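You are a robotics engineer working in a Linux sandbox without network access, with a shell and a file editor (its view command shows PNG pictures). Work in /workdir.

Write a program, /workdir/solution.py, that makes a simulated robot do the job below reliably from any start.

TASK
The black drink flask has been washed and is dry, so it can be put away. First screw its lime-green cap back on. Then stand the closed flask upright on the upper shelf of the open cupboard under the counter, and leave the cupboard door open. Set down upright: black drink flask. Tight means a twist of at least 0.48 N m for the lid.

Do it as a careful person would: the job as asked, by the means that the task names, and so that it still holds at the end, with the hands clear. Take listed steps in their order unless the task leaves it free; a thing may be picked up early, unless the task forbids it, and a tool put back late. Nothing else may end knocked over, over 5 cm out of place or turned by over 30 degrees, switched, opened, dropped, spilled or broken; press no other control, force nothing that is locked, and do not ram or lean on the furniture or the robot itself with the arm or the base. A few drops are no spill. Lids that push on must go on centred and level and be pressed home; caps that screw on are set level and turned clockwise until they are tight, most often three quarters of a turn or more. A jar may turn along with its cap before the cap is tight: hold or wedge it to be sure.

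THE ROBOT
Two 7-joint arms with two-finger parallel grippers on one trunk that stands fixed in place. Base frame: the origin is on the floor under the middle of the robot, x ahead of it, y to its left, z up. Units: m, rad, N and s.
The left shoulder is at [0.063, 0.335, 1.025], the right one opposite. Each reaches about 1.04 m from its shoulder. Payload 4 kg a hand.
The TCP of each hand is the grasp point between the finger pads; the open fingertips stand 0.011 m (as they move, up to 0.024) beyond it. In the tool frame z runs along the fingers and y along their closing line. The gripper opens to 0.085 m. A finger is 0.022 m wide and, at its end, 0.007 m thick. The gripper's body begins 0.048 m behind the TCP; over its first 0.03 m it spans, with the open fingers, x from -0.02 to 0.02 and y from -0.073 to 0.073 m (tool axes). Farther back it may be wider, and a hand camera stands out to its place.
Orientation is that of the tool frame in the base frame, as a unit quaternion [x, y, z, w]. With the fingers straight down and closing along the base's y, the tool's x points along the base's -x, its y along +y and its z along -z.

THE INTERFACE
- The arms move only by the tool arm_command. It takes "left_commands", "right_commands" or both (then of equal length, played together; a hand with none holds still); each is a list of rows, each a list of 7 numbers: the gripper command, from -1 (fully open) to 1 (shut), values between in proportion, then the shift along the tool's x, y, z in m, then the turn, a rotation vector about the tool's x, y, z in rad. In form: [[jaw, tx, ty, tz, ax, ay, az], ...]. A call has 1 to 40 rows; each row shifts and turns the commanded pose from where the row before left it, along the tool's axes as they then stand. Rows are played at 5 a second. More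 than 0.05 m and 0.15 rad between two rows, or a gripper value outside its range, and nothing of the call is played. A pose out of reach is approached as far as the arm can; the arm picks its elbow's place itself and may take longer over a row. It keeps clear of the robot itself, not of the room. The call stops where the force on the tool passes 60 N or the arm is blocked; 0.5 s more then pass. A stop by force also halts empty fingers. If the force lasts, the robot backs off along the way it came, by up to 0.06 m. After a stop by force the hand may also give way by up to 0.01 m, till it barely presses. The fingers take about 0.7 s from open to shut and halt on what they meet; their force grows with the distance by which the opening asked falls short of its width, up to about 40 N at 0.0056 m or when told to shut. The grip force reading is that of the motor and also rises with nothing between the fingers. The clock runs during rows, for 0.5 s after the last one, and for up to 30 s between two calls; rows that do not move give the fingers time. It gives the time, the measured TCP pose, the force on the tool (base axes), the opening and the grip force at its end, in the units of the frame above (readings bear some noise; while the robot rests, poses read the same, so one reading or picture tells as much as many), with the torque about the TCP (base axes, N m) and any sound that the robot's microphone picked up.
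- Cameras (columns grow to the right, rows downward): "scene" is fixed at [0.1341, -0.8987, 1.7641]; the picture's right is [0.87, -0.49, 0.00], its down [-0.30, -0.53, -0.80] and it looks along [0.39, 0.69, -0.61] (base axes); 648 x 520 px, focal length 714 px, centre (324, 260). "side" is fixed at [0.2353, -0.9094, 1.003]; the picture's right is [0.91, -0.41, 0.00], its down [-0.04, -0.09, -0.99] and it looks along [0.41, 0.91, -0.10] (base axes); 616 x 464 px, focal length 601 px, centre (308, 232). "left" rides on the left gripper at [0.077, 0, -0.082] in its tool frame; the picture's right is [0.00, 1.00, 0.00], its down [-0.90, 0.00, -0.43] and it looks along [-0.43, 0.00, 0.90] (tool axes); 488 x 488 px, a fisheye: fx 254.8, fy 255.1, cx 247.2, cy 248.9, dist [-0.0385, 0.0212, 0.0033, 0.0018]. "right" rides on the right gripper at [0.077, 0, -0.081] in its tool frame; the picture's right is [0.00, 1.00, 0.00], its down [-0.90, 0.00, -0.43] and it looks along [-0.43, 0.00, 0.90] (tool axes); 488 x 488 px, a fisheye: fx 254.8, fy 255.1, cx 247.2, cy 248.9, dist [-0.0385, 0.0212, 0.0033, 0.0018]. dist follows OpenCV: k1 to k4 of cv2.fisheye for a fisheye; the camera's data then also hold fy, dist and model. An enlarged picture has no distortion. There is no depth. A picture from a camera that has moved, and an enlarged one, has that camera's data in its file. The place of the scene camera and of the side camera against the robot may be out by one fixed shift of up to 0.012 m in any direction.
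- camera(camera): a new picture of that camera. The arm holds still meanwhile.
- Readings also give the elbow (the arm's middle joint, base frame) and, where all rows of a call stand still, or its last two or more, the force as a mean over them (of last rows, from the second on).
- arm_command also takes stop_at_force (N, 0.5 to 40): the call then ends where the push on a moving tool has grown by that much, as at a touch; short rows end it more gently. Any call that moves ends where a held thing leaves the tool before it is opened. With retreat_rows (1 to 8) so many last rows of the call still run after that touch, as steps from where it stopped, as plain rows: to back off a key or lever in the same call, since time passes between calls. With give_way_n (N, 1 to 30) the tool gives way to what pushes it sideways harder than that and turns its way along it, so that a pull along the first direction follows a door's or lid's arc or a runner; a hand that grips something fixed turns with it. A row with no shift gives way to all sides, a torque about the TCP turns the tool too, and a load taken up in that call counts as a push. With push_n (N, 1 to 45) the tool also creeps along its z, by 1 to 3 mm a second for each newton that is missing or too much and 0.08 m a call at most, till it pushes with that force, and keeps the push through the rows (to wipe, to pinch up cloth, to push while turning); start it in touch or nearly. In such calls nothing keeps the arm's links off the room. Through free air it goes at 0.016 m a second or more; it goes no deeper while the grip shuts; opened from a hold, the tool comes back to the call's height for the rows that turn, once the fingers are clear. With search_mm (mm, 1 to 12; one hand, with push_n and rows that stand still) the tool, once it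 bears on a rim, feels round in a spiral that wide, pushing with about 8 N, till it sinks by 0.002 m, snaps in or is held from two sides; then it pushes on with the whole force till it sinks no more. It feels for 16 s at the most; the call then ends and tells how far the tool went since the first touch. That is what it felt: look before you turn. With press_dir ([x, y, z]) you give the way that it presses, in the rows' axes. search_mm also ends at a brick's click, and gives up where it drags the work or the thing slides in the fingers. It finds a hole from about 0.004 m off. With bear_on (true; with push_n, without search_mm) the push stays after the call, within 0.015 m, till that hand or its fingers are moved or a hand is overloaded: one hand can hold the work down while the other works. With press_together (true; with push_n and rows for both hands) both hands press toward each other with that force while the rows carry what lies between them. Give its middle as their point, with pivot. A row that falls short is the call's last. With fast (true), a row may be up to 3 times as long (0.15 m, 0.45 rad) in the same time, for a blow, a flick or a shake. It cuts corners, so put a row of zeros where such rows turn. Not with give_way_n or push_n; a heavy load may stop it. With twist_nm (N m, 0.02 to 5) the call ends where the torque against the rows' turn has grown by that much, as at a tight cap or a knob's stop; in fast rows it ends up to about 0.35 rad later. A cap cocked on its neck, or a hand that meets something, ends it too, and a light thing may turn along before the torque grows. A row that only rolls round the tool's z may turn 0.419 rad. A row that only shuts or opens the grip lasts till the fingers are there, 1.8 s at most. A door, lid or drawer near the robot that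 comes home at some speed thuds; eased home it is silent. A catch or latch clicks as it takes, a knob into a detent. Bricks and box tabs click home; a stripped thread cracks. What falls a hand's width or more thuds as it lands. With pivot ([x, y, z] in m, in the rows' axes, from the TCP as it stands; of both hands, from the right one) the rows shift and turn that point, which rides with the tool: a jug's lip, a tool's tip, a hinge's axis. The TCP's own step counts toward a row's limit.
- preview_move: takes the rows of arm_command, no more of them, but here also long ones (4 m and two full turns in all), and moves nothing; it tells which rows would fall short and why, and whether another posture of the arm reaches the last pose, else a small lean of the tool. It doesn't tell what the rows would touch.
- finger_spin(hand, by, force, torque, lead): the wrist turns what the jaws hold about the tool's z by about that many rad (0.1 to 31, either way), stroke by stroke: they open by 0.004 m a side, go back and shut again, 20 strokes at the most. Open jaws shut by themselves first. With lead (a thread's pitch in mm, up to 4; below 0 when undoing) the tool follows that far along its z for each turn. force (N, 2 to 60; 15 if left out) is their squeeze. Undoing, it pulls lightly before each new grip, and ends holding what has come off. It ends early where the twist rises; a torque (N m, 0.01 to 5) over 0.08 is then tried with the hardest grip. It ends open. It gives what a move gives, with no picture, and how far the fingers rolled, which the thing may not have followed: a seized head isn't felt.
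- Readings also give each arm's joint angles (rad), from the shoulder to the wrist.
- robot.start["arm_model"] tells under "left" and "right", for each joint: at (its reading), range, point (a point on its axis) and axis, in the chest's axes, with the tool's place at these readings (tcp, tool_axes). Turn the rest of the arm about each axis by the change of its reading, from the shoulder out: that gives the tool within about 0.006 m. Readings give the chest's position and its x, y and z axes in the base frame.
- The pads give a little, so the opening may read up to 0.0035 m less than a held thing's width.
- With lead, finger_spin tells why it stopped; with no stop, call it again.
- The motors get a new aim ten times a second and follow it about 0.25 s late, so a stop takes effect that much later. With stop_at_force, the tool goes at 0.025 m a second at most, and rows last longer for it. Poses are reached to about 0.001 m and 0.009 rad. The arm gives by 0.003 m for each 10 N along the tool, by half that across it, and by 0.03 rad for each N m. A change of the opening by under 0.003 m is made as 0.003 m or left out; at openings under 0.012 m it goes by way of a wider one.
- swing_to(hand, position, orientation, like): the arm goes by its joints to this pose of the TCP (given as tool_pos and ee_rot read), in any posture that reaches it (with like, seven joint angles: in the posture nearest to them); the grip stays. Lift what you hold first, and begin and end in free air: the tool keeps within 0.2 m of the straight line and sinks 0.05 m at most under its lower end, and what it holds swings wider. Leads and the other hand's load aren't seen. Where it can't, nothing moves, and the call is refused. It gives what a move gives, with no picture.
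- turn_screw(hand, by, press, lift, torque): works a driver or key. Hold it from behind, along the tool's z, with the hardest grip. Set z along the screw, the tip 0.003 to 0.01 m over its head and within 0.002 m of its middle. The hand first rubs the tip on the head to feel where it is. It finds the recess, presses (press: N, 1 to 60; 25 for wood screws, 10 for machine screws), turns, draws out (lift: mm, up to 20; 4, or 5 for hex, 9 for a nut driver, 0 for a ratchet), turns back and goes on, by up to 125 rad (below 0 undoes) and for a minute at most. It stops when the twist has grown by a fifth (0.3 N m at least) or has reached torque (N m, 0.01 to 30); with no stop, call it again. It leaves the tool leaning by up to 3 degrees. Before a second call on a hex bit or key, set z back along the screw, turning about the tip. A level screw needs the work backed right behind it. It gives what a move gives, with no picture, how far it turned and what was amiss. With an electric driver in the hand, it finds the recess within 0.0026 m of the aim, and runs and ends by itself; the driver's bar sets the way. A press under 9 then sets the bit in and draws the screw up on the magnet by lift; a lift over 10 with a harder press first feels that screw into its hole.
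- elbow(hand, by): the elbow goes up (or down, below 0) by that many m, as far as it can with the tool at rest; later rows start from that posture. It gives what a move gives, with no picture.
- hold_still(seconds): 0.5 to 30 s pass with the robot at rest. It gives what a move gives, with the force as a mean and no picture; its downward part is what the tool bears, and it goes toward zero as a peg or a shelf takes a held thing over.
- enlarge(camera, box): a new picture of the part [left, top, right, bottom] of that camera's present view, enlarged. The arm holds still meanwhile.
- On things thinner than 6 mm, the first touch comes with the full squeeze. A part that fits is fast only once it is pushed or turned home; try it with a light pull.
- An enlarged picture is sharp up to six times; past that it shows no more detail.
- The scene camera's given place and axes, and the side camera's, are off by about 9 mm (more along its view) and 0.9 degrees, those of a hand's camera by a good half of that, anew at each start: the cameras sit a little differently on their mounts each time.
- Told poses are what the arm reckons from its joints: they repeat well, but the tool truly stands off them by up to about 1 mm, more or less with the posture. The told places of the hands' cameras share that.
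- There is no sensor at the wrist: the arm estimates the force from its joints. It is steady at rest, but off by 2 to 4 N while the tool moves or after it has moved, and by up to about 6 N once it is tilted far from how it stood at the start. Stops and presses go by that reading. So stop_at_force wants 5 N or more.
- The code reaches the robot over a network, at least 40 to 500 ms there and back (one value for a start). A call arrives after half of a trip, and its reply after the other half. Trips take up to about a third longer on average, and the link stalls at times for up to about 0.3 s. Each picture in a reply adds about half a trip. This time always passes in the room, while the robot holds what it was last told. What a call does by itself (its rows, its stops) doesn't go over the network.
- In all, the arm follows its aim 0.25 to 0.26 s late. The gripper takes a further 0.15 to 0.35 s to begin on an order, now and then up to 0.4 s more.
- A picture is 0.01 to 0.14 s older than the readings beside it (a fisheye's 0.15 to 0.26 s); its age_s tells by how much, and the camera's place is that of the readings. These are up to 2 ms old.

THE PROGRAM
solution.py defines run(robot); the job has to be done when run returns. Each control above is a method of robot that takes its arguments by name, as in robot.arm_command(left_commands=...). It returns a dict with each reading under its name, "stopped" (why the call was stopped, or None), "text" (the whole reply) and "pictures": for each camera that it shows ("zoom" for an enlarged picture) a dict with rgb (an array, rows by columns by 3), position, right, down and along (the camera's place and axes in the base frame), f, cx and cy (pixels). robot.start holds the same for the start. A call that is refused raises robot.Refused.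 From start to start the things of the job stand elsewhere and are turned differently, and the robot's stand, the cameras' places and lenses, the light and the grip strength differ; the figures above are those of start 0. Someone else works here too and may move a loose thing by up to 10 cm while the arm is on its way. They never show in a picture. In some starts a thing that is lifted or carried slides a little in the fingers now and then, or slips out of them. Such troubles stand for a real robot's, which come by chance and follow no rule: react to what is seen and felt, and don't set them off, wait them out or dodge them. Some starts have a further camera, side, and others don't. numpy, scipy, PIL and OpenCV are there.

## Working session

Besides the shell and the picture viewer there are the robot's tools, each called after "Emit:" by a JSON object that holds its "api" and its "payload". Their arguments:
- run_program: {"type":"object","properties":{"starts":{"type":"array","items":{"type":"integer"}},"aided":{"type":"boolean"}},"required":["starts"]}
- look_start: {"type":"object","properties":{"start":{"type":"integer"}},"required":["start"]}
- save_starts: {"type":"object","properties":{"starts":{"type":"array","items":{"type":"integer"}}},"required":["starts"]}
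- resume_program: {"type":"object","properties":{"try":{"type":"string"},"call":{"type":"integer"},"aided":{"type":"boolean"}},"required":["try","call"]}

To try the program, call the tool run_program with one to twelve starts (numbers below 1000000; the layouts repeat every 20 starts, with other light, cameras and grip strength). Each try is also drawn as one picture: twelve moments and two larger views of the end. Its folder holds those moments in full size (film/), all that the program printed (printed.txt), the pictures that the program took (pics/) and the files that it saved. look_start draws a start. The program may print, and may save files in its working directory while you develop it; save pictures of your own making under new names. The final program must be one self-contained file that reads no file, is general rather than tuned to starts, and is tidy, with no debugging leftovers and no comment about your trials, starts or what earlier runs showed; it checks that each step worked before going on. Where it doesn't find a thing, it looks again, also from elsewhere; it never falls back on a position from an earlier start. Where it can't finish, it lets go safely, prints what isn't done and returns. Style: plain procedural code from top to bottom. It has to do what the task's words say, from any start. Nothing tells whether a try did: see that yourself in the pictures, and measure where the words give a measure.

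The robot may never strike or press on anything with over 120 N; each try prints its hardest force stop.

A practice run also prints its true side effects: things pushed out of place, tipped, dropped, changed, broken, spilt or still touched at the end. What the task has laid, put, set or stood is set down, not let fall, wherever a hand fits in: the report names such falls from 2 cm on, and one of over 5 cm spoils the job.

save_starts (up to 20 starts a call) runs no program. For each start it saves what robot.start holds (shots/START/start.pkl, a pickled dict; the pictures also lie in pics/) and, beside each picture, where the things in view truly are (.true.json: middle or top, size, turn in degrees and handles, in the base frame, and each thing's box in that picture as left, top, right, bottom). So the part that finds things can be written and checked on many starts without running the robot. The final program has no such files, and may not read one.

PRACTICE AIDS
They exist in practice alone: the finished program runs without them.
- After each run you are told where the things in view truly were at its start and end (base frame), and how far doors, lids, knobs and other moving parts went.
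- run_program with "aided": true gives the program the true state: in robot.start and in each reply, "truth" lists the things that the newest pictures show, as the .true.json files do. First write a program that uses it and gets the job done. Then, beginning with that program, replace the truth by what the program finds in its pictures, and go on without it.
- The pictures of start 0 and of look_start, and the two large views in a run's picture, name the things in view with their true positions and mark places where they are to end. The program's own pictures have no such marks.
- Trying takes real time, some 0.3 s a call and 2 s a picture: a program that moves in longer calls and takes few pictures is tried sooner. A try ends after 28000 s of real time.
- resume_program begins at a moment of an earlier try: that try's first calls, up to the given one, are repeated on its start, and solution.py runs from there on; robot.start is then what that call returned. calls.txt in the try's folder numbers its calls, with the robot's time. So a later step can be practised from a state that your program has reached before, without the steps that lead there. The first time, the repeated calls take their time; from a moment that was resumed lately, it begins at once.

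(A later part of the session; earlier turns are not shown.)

View /workdir/view/m_scene_0.png

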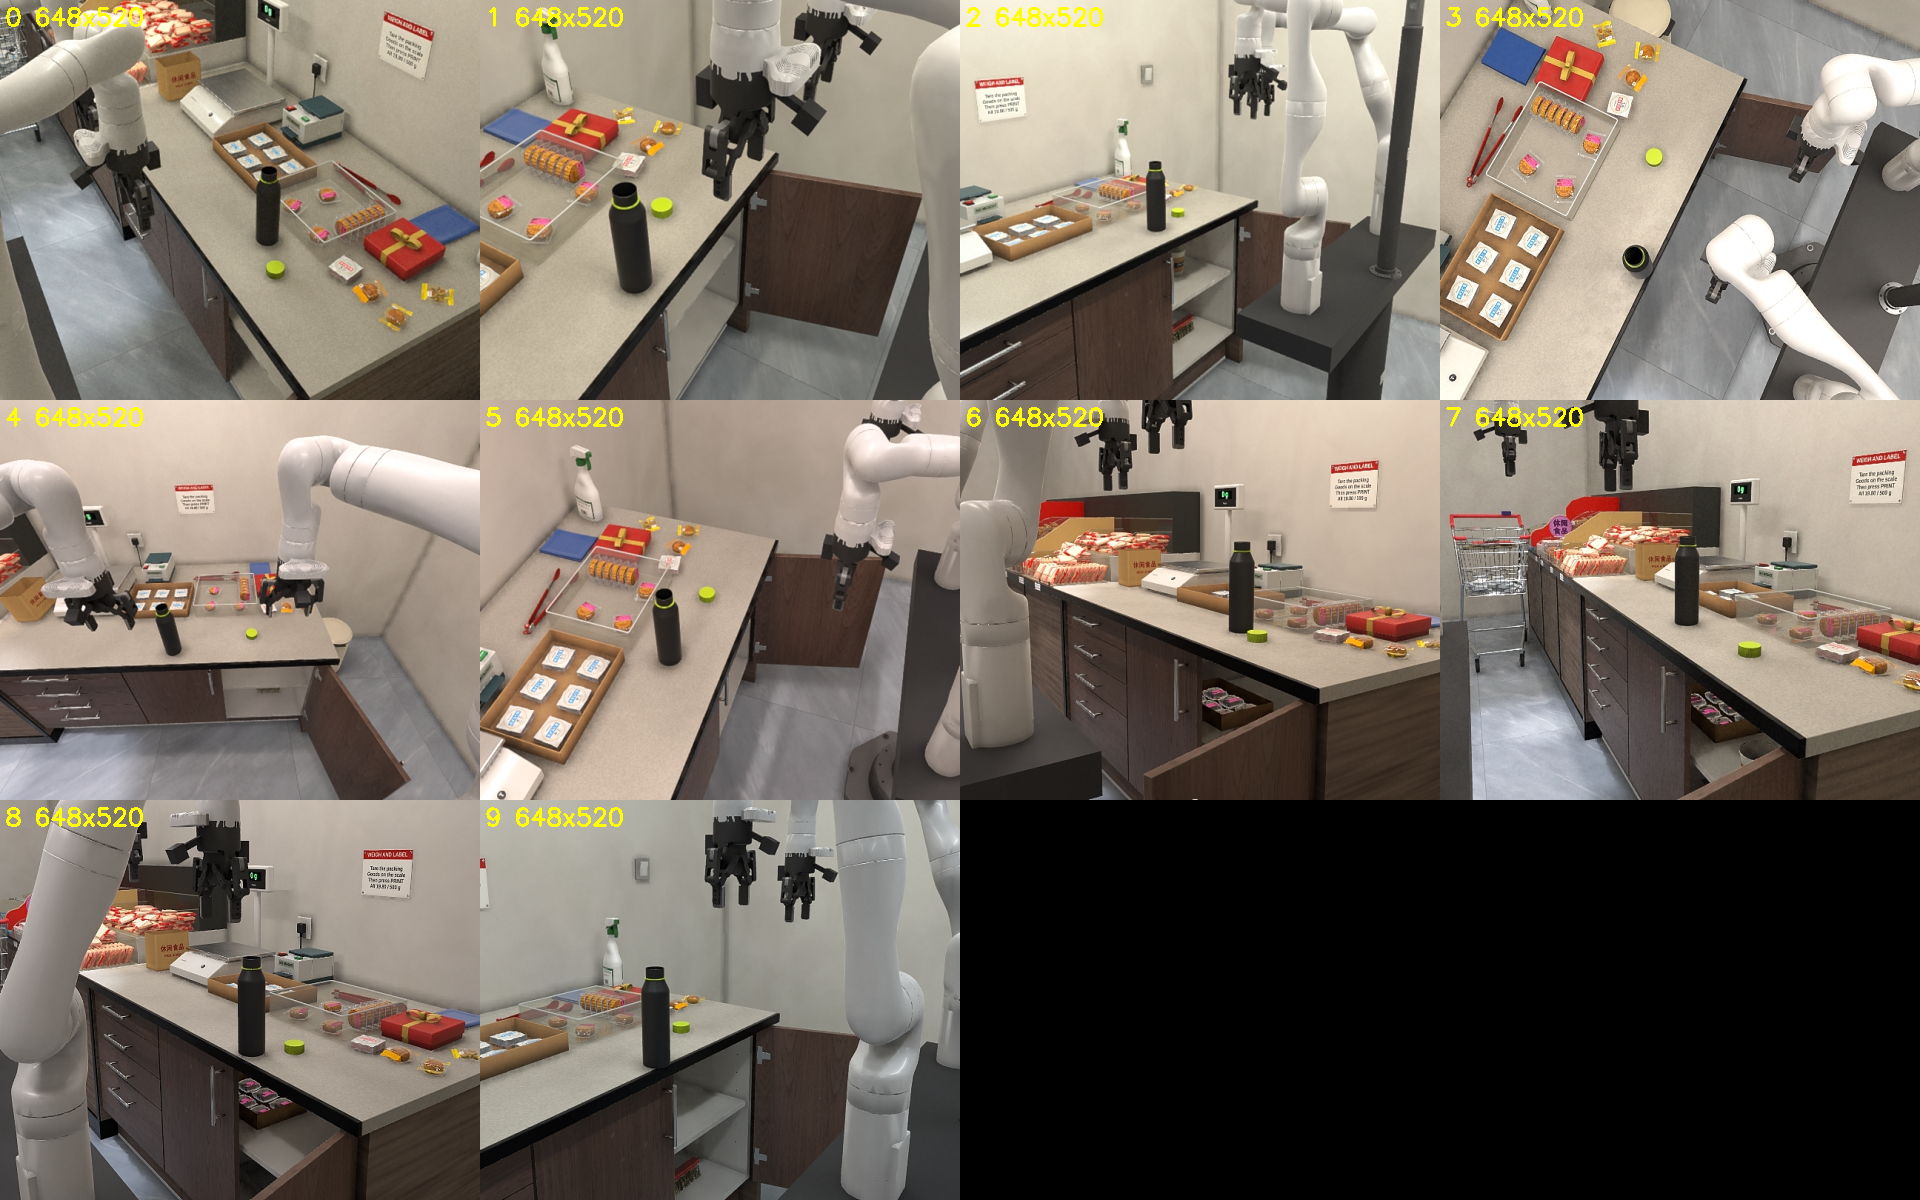

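View /workdir/view/m_scene_1.png

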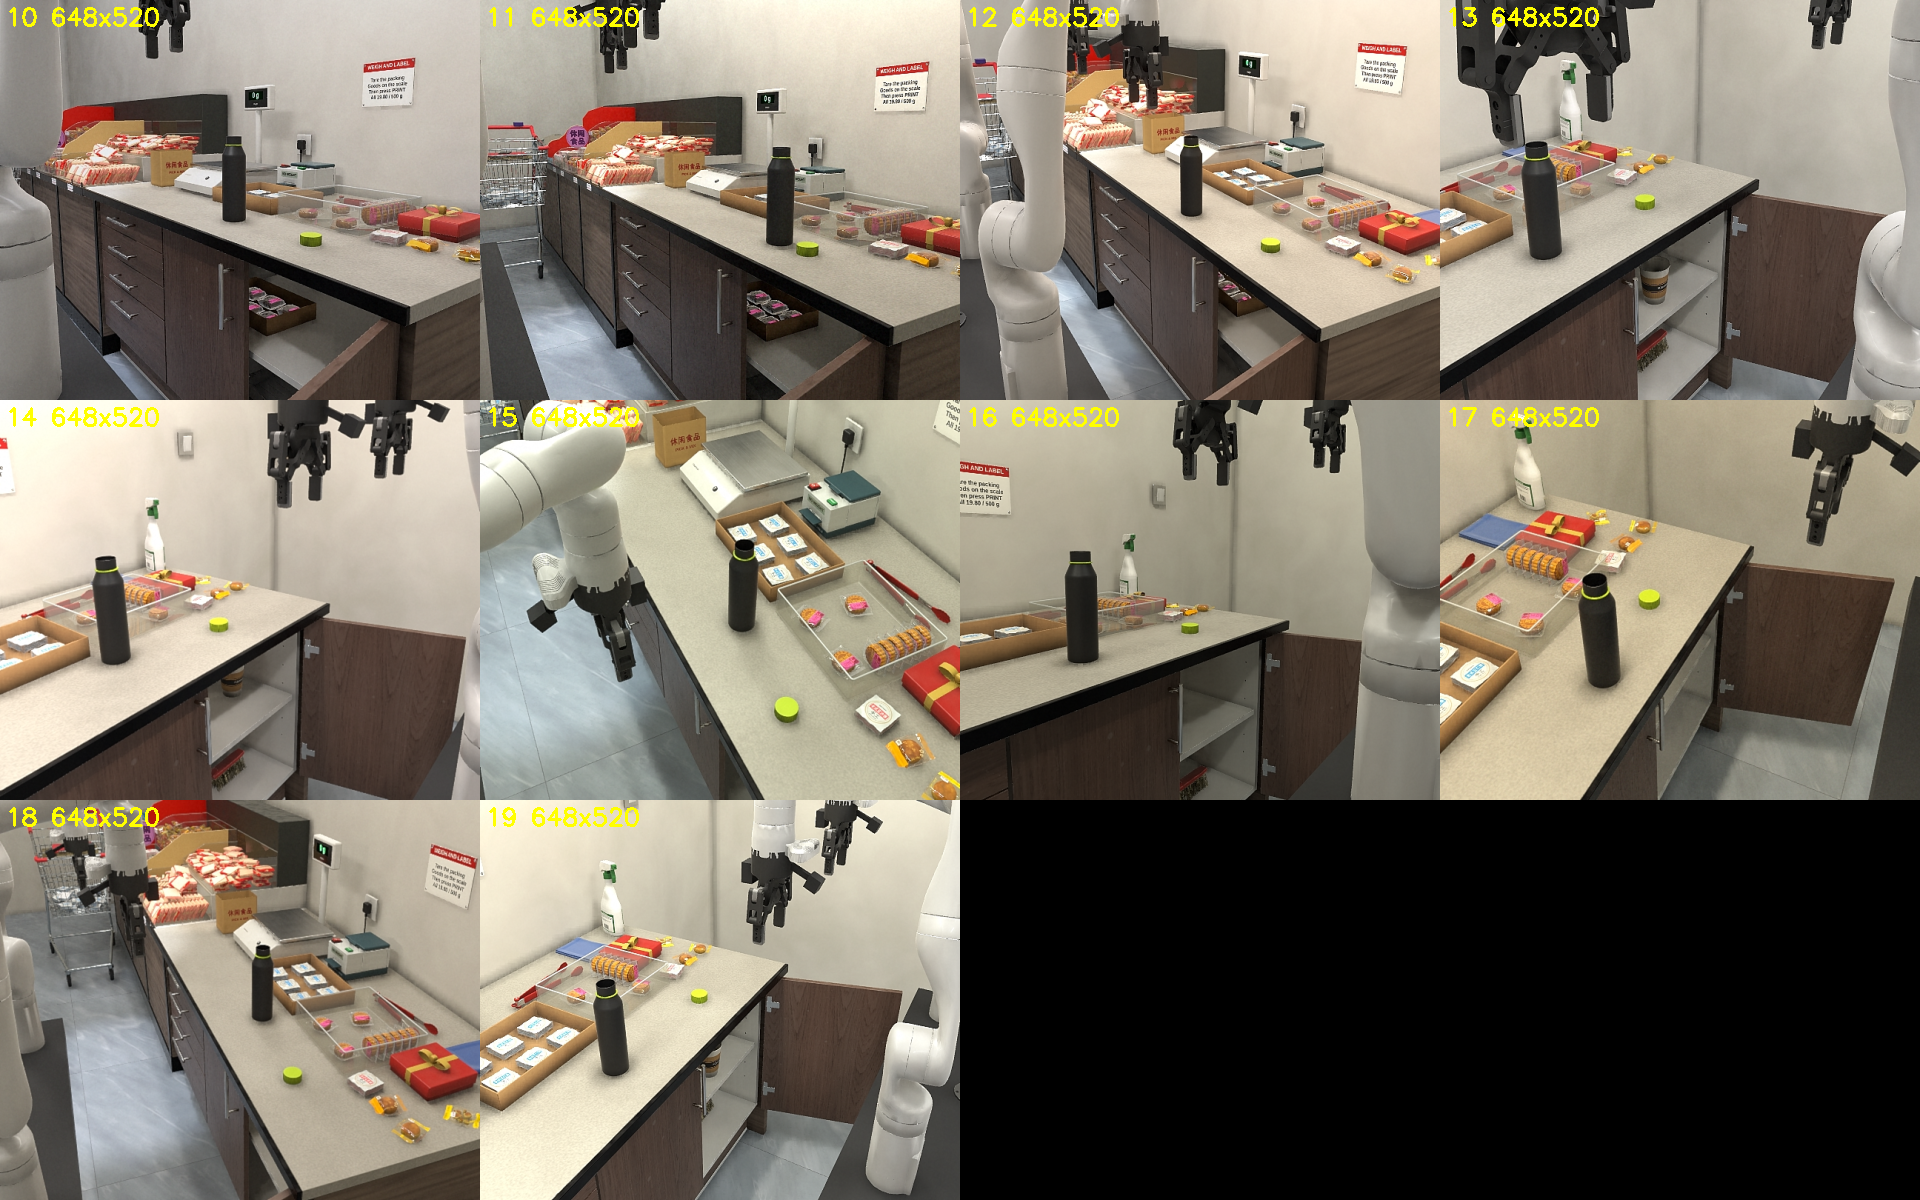

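View /workdir/view/m_right_0.png

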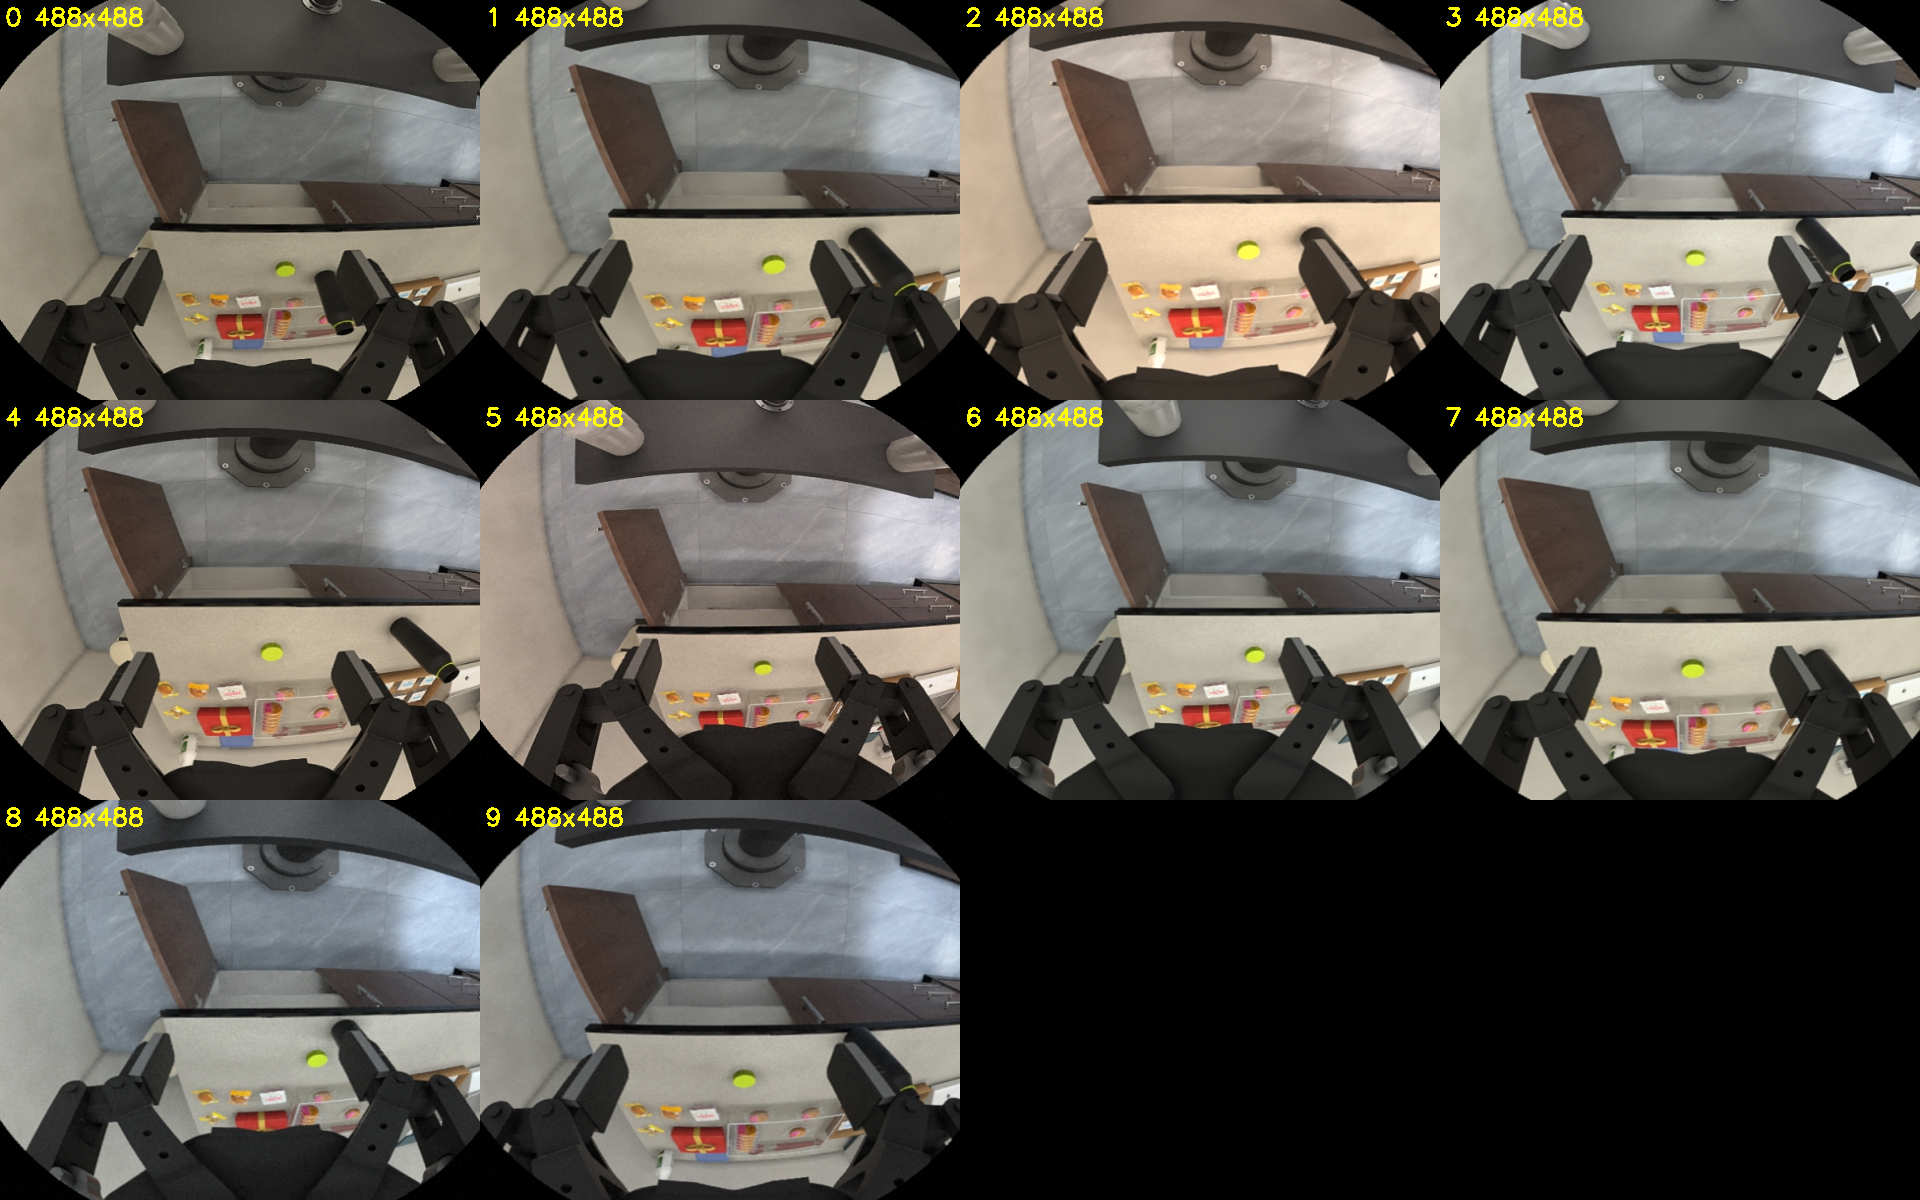

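View /workdir/view/m_right_1.png

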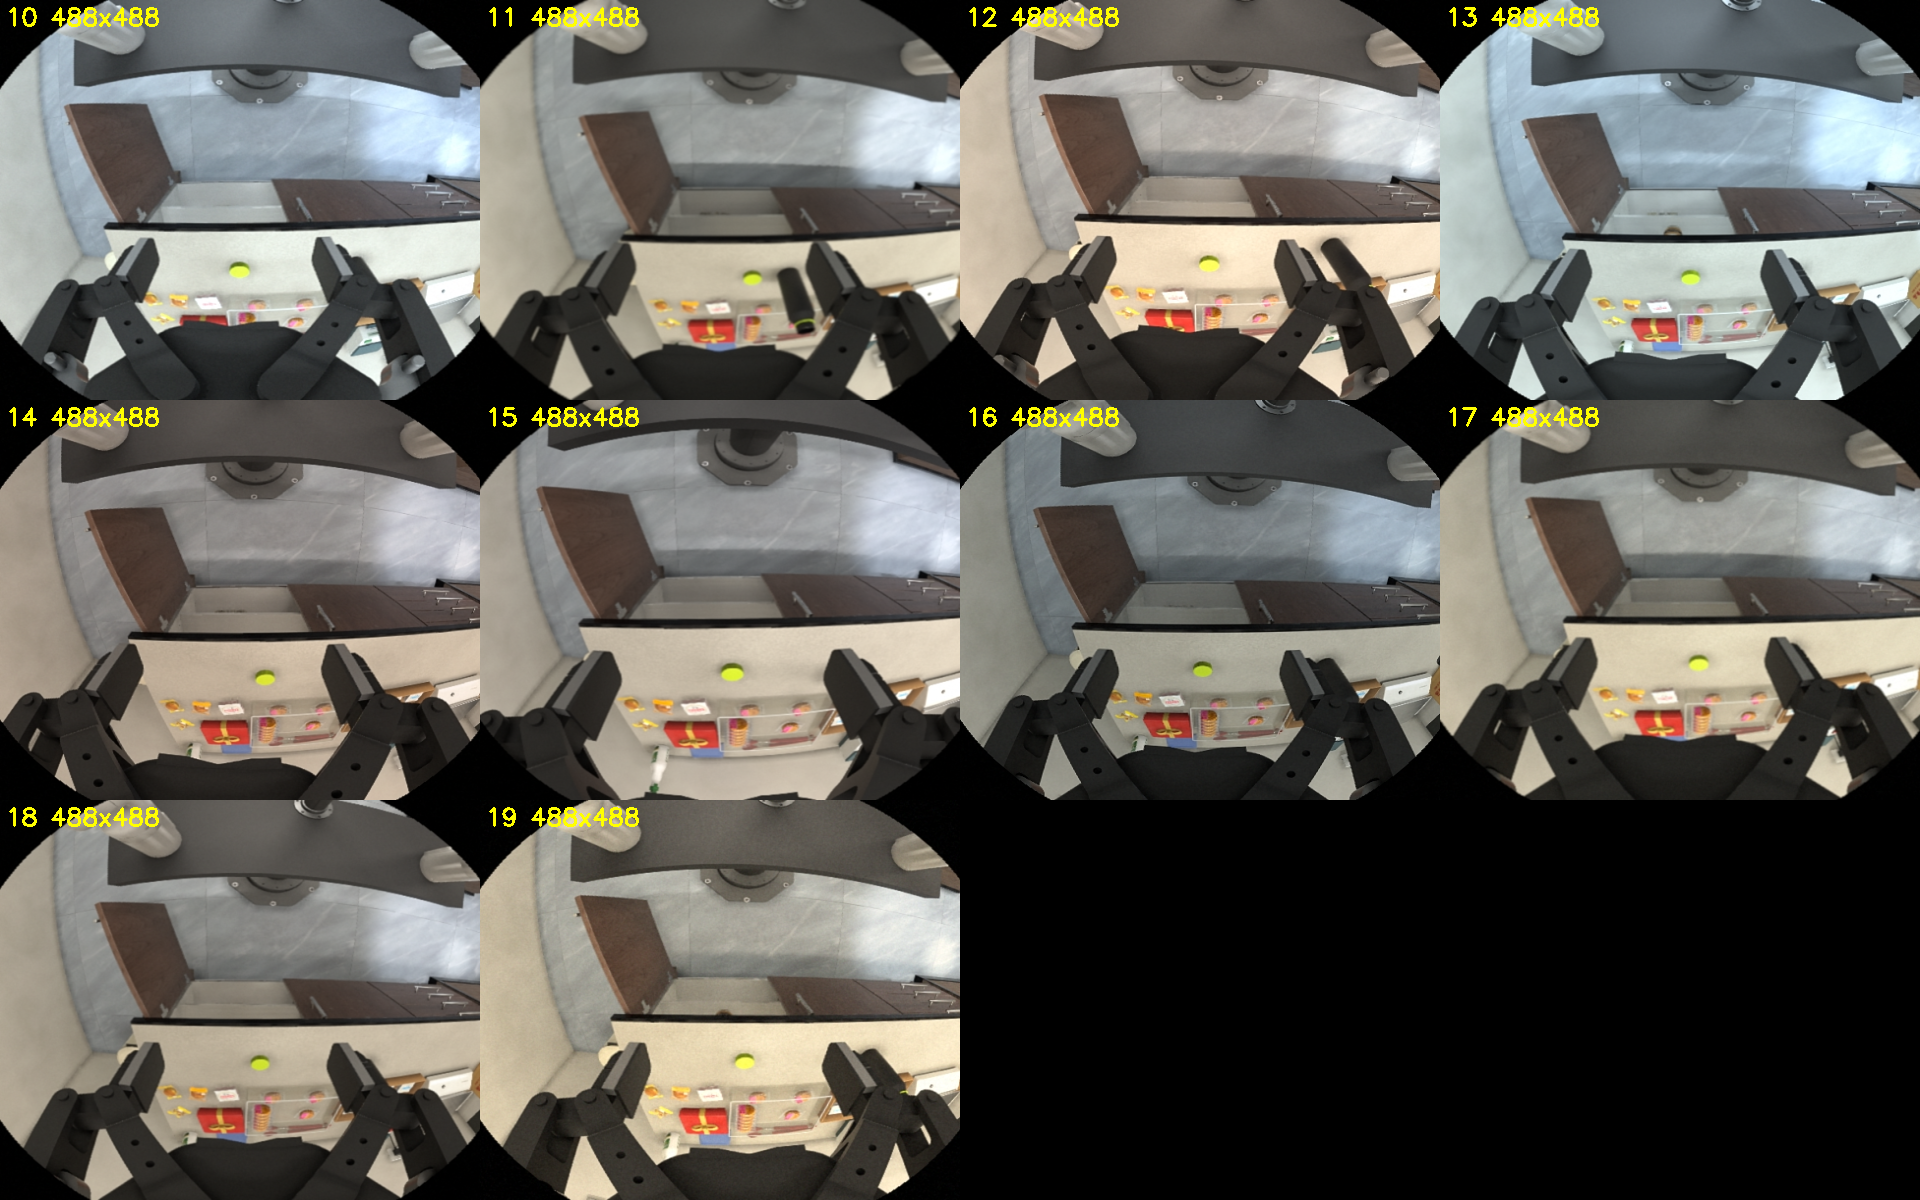

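```bash
cd /workdir; cat > dev/tr.py <<'E'
import pickle, json, numpy as np, glob
from scipy.spatial.transform import Rotation as R
for s in range(20):
    d=pickle.load(open(f'shots/{s}/start.pkl','rb'))
    seen={}
    for f in glob.glob(f'shots/{s}/pics/*.true.json'):
        for x in json.load(open(f))['things']:
            x=dict(x); x.pop('box',None); seen[x['name']]=x
    print(s, 'L',d['left_tool_pos'],'R',d['right_tool_pos'])
    for k,v in seen.items(): print('    ',v)
    for h in ['left','right']:
        p=d['pictures'][h]; Rm=R.from_quat(d[h+'_ee_rot']).as_matrix()
        print('      cam',h,np.round(Rm.T@(p['position']-d[h+'_tool_pos']),3),np.round(Rm.T@p['along'],2),p['f'],p['cx'],p['cy'])
E
python3 dev/tr.py
```

```text
0 L [0.3516, 0.1335, 1.1787] R [0.343, -0.1543, 1.1782]
     {'name': 'black drink bottle', 'centre': [0.783, 0.076, 0.866], 'size': [0.068, 0.068, 0.233], 'yaw': 146.0, 'tilt': 0, 'foot_top_z': [0.75, 0.983]}
      cam left [ 0.076  0.001 -0.082] [-0.43 -0.    0.9 ] 254.8 247.2 248.9
      cam right [ 0.076 -0.001 -0.082] [-0.43  0.    0.9 ] 254.8 247.2 248.9
1 L [0.3995, 0.2284, 1.1683] R [0.4304, -0.1621, 1.094]
     {'name': 'black drink bottle', 'centre': [0.659, 0.153, 0.866], 'size': [0.068, 0.068, 0.233], 'yaw': 132.0, 'tilt': 0, 'foot_top_z': [0.75, 0.983]}
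      cam left [ 0.078  0.    -0.082] [-0.43  0.    0.9 ] 254.8 247.2 248.9
      cam right [ 0.077  0.001 -0.082] [-0.43  0.    0.9 ] 254.8 247.2 248.9
2 L [0.3357, 0.1708, 1.1891] R [0.4473, -0.1058, 1.1338]
     {'name': 'black drink bottle', 'centre': [0.7, 0.157, 0.866], 'size': [0.068, 0.068, 0.233], 'yaw': -142.0, 'tilt': 0, 'foot_top_z': [0.75, 0.983]}
      cam left [ 0.076  0.001 -0.082] [-0.43 -0.    0.9 ] 254.8 247.2 248.9
      cam right [ 0.077 -0.001 -0.082] [-0.43 -0.    0.9 ] 254.8 247.2 248.9
3 L [0.4158, 0.1961, 1.1452] R [0.3662, -0.0857, 1.1865]
     {'name': 'black drink bottle', 'centre': [0.622, 0.244, 0.866], 'size': [0.068, 0.068, 0.233], 'yaw': 104.0, 'tilt': 0, 'foot_top_z': [0.75, 0.983]}
      cam left [ 0.077  0.001 -0.082] [-0.43 -0.    0.9 ] 254.8 247.2 248.9
      cam right [ 0.076 -0.    -0.082] [-0.43 -0.    0.9 ] 254.8 247.2 248.9
4 L [0.4372, 0.3225, 1.1182] R [0.4439, -0.1192, 1.1367]
     {'name': 'black drink bottle', 'centre': [0.665, 0.287, 0.866], 'size': [0.068, 0.068, 0.233], 'yaw': 139.0, 'tilt': 0, 'foot_top_z': [0.75, 0.983]}
      cam left [ 0.075  0.    -0.082] [-0.43  0.    0.9 ] 254.8 247.2 248.9
      cam right [ 0.077 -0.001 -0.082] [-0.43  0.    0.9 ] 254.8 247.2 248.9
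5 L [0.376, 0.2652, 1.1234] R [0.3614, -0.106, 1.1958]
     {'name': 'black drink bottle', 'centre': [0.8, 0.257, 0.866], 'size': [0.068, 0.068, 0.233], 'yaw': 41.0, 'tilt': 0, 'foot_top_z': [0.75, 0.983]}
      cam left [ 0.078  0.    -0.082] [-0.43 -0.    0.9 ] 254.8 247.2 248.9
      cam right [ 0.076  0.001 -0.082] [-0.43 -0.    0.9 ] 254.8 247.2 248.9
6 L [0.4457, 0.1118, 1.1201] R [0.3931, -0.2393, 1.1745]
     {'name': 'black drink bottle', 'centre': [0.76, 0.007, 0.866], 'size': [0.068, 0.068, 0.233], 'yaw': 52.0, 'tilt': 0, 'foot_top_z': [0.75, 0.983]}
      cam left [ 0.077  0.001 -0.082] [-0.43  0.    0.9 ] 254.8 247.2 248.9
      cam right [ 0.076 -0.    -0.082] [-0.43  0.    0.9 ] 254.8 247.2 248.9
7 L [0.3138, 0.5706, 1.1565] R [0.4259, -0.1729, 1.094]
     {'name': 'black drink bottle', 'centre': [0.721, 0.153, 0.866], 'size': [0.068, 0.068, 0.233], 'yaw': 122.0, 'tilt': 0, 'foot_top_z': [0.75, 0.983]}
     {'name': 'lid', 'centre': [0.73, -0.15, 0.761], 'size': [0.05, 0.05, 0.022], 'yaw': -90.0, 'tilt': 0, 'foot_top_z': [0.75, 0.772]}
      cam left [ 0.078 -0.    -0.082] [-0.43 -0.    0.9 ] 254.8 247.2 248.9
      cam right [ 0.077  0.001 -0.082] [-0.43 -0.    0.9 ] 254.8 247.2 248.9
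8 L [0.4125, 0.2025, 1.1662] R [0.408, -0.2121, 1.1167]
     {'name': 'black drink bottle', 'centre': [0.637, 0.005, 0.866], 'size': [0.068, 0.068, 0.233], 'yaw': -57.0, 'tilt': 0, 'foot_top_z': [0.75, 0.983]}
     {'name': 'top counter cupboard shelf', 'top': [0.939, 0.093, 0.444], 'size': [0.856, 0.524], 'yaw': -90.0}
      cam left [ 0.078 -0.001 -0.082] [-0.43  0.    0.9 ] 254.8 247.2 248.9
      cam right [ 0.077  0.001 -0.082] [-0.43  0.    0.9 ] 254.8 247.2 248.9
9 L [0.414, 0.2002, 1.1491] R [0.4366, -0.1436, 1.0941]
     {'name': 'black drink bottle', 'centre': [0.662, 0.147, 0.866], 'size': [0.068, 0.068, 0.233], 'yaw': -7.0, 'tilt': 0, 'foot_top_z': [0.75, 0.983]}
      cam left [ 0.077 -0.001 -0.082] [-0.43 -0.    0.9 ] 254.8 247.2 248.9
      cam right [ 0.077  0.    -0.082] [-0.43 -0.    0.9 ] 254.8 247.2 248.9
10 L [0.2945, 0.5895, 1.173] R [0.3635, -0.0967, 1.1419]
     {'name': 'black drink bottle', 'centre': [0.736, 0.217, 0.866], 'size': [0.068, 0.068, 0.233], 'yaw': 23.0, 'tilt': 0, 'foot_top_z': [0.75, 0.983]}
     {'name': 'top counter cupboard shelf', 'top': [0.939, 0.043, 0.444], 'size': [0.856, 0.524], 'yaw': -90.0}
      cam left [ 0.076 -0.    -0.082] [-0.43  0.    0.9 ] 254.8 247.2 248.9
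      cam right [ 0.077 -0.001 -0.082] [-0.43  0.    0.9 ] 254.8 247.2 248.9
11 L [0.4155, 0.1969, 1.1612] R [0.352, -0.1321, 1.1703]
     {'name': 'black drink bottle', 'centre': [0.779, 0.054, 0.866], 'size': [0.068, 0.068, 0.233], 'yaw': 7.0, 'tilt': 0, 'foot_top_z': [0.75, 0.983]}
     {'name': 'top counter cupboard shelf', 'top': [0.989, 0.093, 0.444], 'size': [0.856, 0.524], 'yaw': -90.0}
      cam left [ 0.078  0.001 -0.082] [-0.43 -0.    0.9 ] 254.8 247.2 248.9
      cam right [ 0.076  0.    -0.082] [-0.43 -0.    0.9 ] 254.8 247.2 248.9
12 L [0.3178, 0.2011, 1.1994] R [0.3691, -0.074, 1.1572]
     {'name': 'black drink bottle', 'centre': [0.675, 0.285, 0.866], 'size': [0.068, 0.068, 0.233], 'yaw': 173.0, 'tilt': 0, 'foot_top_z': [0.75, 0.983]}
      cam left [ 0.077 -0.001 -0.082] [-0.43  0.    0.9 ] 254.8 247.2 248.9
      cam right [ 0.078  0.    -0.082] [-0.43  0.    0.9 ] 254.8 247.2 248.9
13 L [0.2978, 0.5874, 1.1887] R [0.3542, -0.1267, 1.1793]
     {'name': 'black drink bottle', 'centre': [0.794, 0.216, 0.866], 'size': [0.068, 0.068, 0.233], 'yaw': 95.0, 'tilt': 0, 'foot_top_z': [0.75, 0.983]}
      cam left [ 0.077  0.001 -0.082] [-0.43 -0.    0.9 ] 254.8 247.2 248.9
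      cam right [ 0.076 -0.    -0.082] [-0.43 -0.    0.9 ] 254.8 247.2 248.9
14 L [0.4039, 0.2197, 1.1324] R [0.3716, -0.0597, 1.1538]
     {'name': 'black drink bottle', 'centre': [0.855, 0.278, 0.866], 'size': [0.068, 0.068, 0.233], 'yaw': -87.0, 'tilt': 0, 'foot_top_z': [0.75, 0.983]}
      cam left [ 0.076 -0.001 -0.082] [-0.43  0.    0.9 ] 254.8 247.2 248.9
      cam right [ 0.078 -0.    -0.082] [-0.43 -0.    0.9 ] 254.8 247.2 248.9
15 L [0.3045, 0.5807, 1.1863] R [0.4438, -0.1184, 1.1158]
     {'name': 'black drink bottle', 'centre': [0.816, 0.174, 0.866], 'size': [0.068, 0.068, 0.233], 'yaw': 157.0, 'tilt': 0, 'foot_top_z': [0.75, 0.983]}
      cam left [ 0.076 -0.    -0.082] [-0.43 -0.    0.9 ] 254.8 247.2 248.9
      cam right [ 0.077 -0.    -0.082] [-0.43 -0.    0.9 ] 254.8 247.2 248.9
16 L [0.4176, 0.1924, 1.1156] R [0.3448, -0.1503, 1.1703]
     {'name': 'black drink bottle', 'centre': [0.743, 0.213, 0.866], 'size': [0.068, 0.068, 0.233], 'yaw': -108.0, 'tilt': 0, 'foot_top_z': [0.75, 0.983]}
      cam left [ 0.076 -0.001 -0.082] [-0.43 -0.    0.9 ] 254.8 247.2 248.9
      cam right [ 0.078  0.    -0.082] [-0.43 -0.    0.9 ] 254.8 247.2 248.9
17 L [0.3344, 0.1731, 1.1745] R [0.3639, -0.0938, 1.1749]
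     {'name': 'black drink bottle', 'centre': [0.702, 0.2, 0.866], 'size': [0.068, 0.068, 0.233], 'yaw': -87.0, 'tilt': 0, 'foot_top_z': [0.75, 0.983]}
      cam left [ 0.076  0.001 -0.082] [-0.43 -0.    0.9 ] 254.8 247.2 248.9
      cam right [ 0.077 -0.001 -0.082] [-0.43 -0.    0.9 ] 254.8 247.2 248.9
18 L [0.2887, 0.5909, 1.1235] R [0.3449, -0.1499, 1.1971]
     {'name': 'black drink bottle', 'centre': [0.772, 0.231, 0.866], 'size': [0.068, 0.068, 0.233], 'yaw': 113.0, 'tilt': 0, 'foot_top_z': [0.75, 0.983]}
      cam left [ 0.077  0.001 -0.082] [-0.43 -0.    0.9 ] 254.8 247.2 248.9
      cam right [ 0.076 -0.    -0.082] [-0.43 -0.    0.9 ] 254.8 247.2 248.9
19 L [0.3612, 0.2849, 1.1679] R [0.3634, -0.0974, 1.1878]
     {'name': 'black drink bottle', 'centre': [0.739, 0.338, 0.866], 'size': [0.068, 0.068, 0.233], 'yaw': -69.0, 'tilt': 0, 'foot_top_z': [0.75, 0.983]}
      cam left [ 0.078 -0.    -0.082] [-0.43 -0.    0.9 ] 254.8 247.2 248.9
      cam right [ 0.077  0.001 -0.082] [-0.43 -0.    0.9 ] 254.8 247.2 248.9
```

View /workdir/view/m_side_0.png

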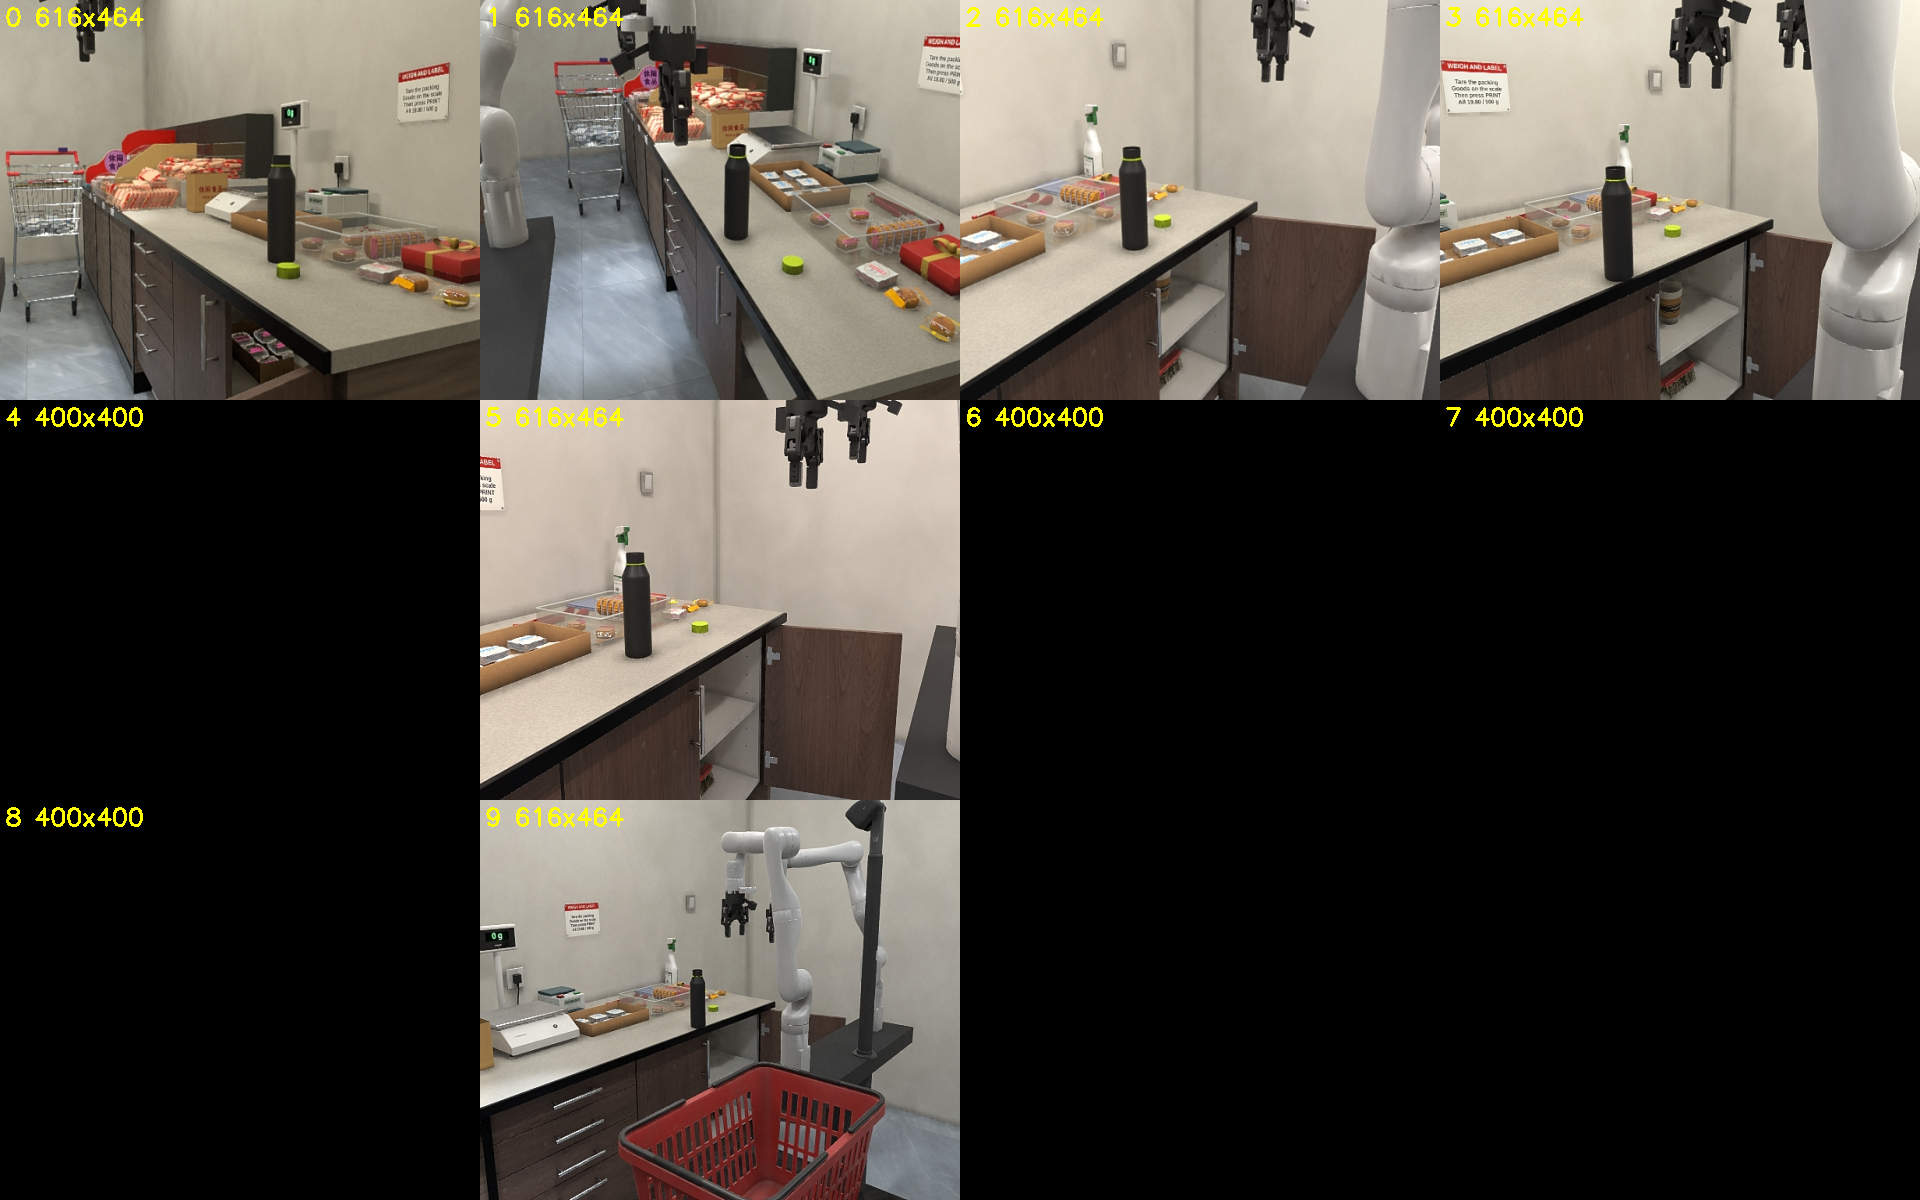

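View /workdir/view/m_side_1.png

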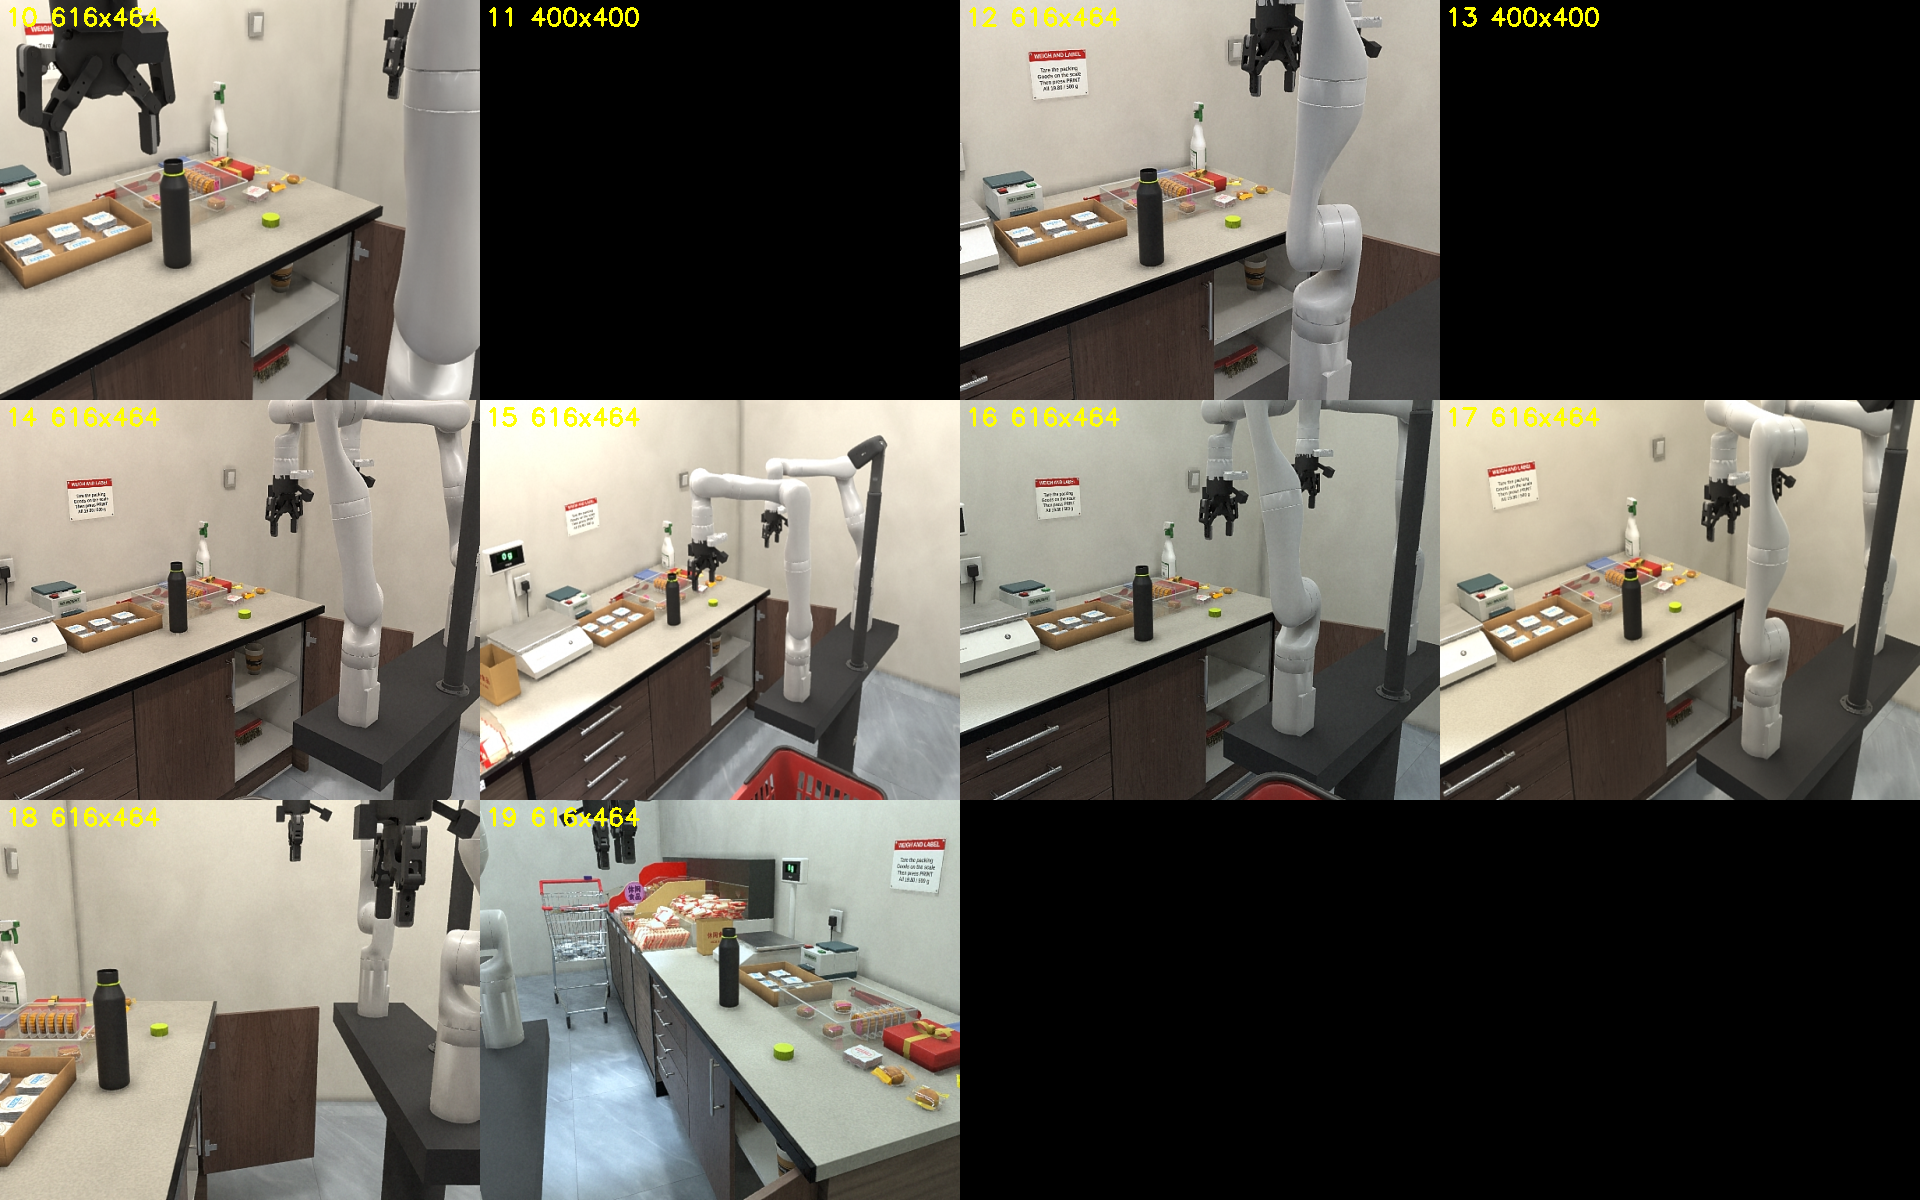

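Emit:
{"api": "look_start", "payload": {"start": 13}}

```text
t: 0.0
left_tool_pos: [0.2978, 0.5874, 1.1887]
left_ee_rot: [0.0, 1.0, 0.0, 0.0]
left_wrist_force: [0.0, 0.0, 0.0]
left_wrist_torque: [0.0, 0.0, 0.0]
left_width: 0.0851
left_gripper_force: 0.1
left_joint angles: [-0.698, 0.094, 0.152, 1.302, -0.014, 1.747, -2.297]
left_elbow: [0.087, 0.3599, 1.4439]
right_tool_pos: [0.3542, -0.1267, 1.1793]
right_ee_rot: [0.001, 1.0, 0.0, -0.001]
right_wrist_force: [0.0, 0.0, 0.0]
right_wrist_torque: [0.0, 0.0, 0.0]
right_width: 0.0851
right_gripper_force: 0.2
right_joint angles: [0.585, 0.112, -0.019, 1.312, 0.002, 1.717, 2.538]
right_elbow: [0.1021, -0.3091, 1.4431]
chest position: [0.0001, 0.0001, 1.0247]
chest axes: [[1.0, 0.0, 0.0], [0.0, 1.0, 0.0], [0.0, 0.0, 1.0]]
pictures: runs/002_start13/pics/000_scene.png, runs/002_start13/pics/000_right.png, runs/002_start13/pics/000_left.png
```

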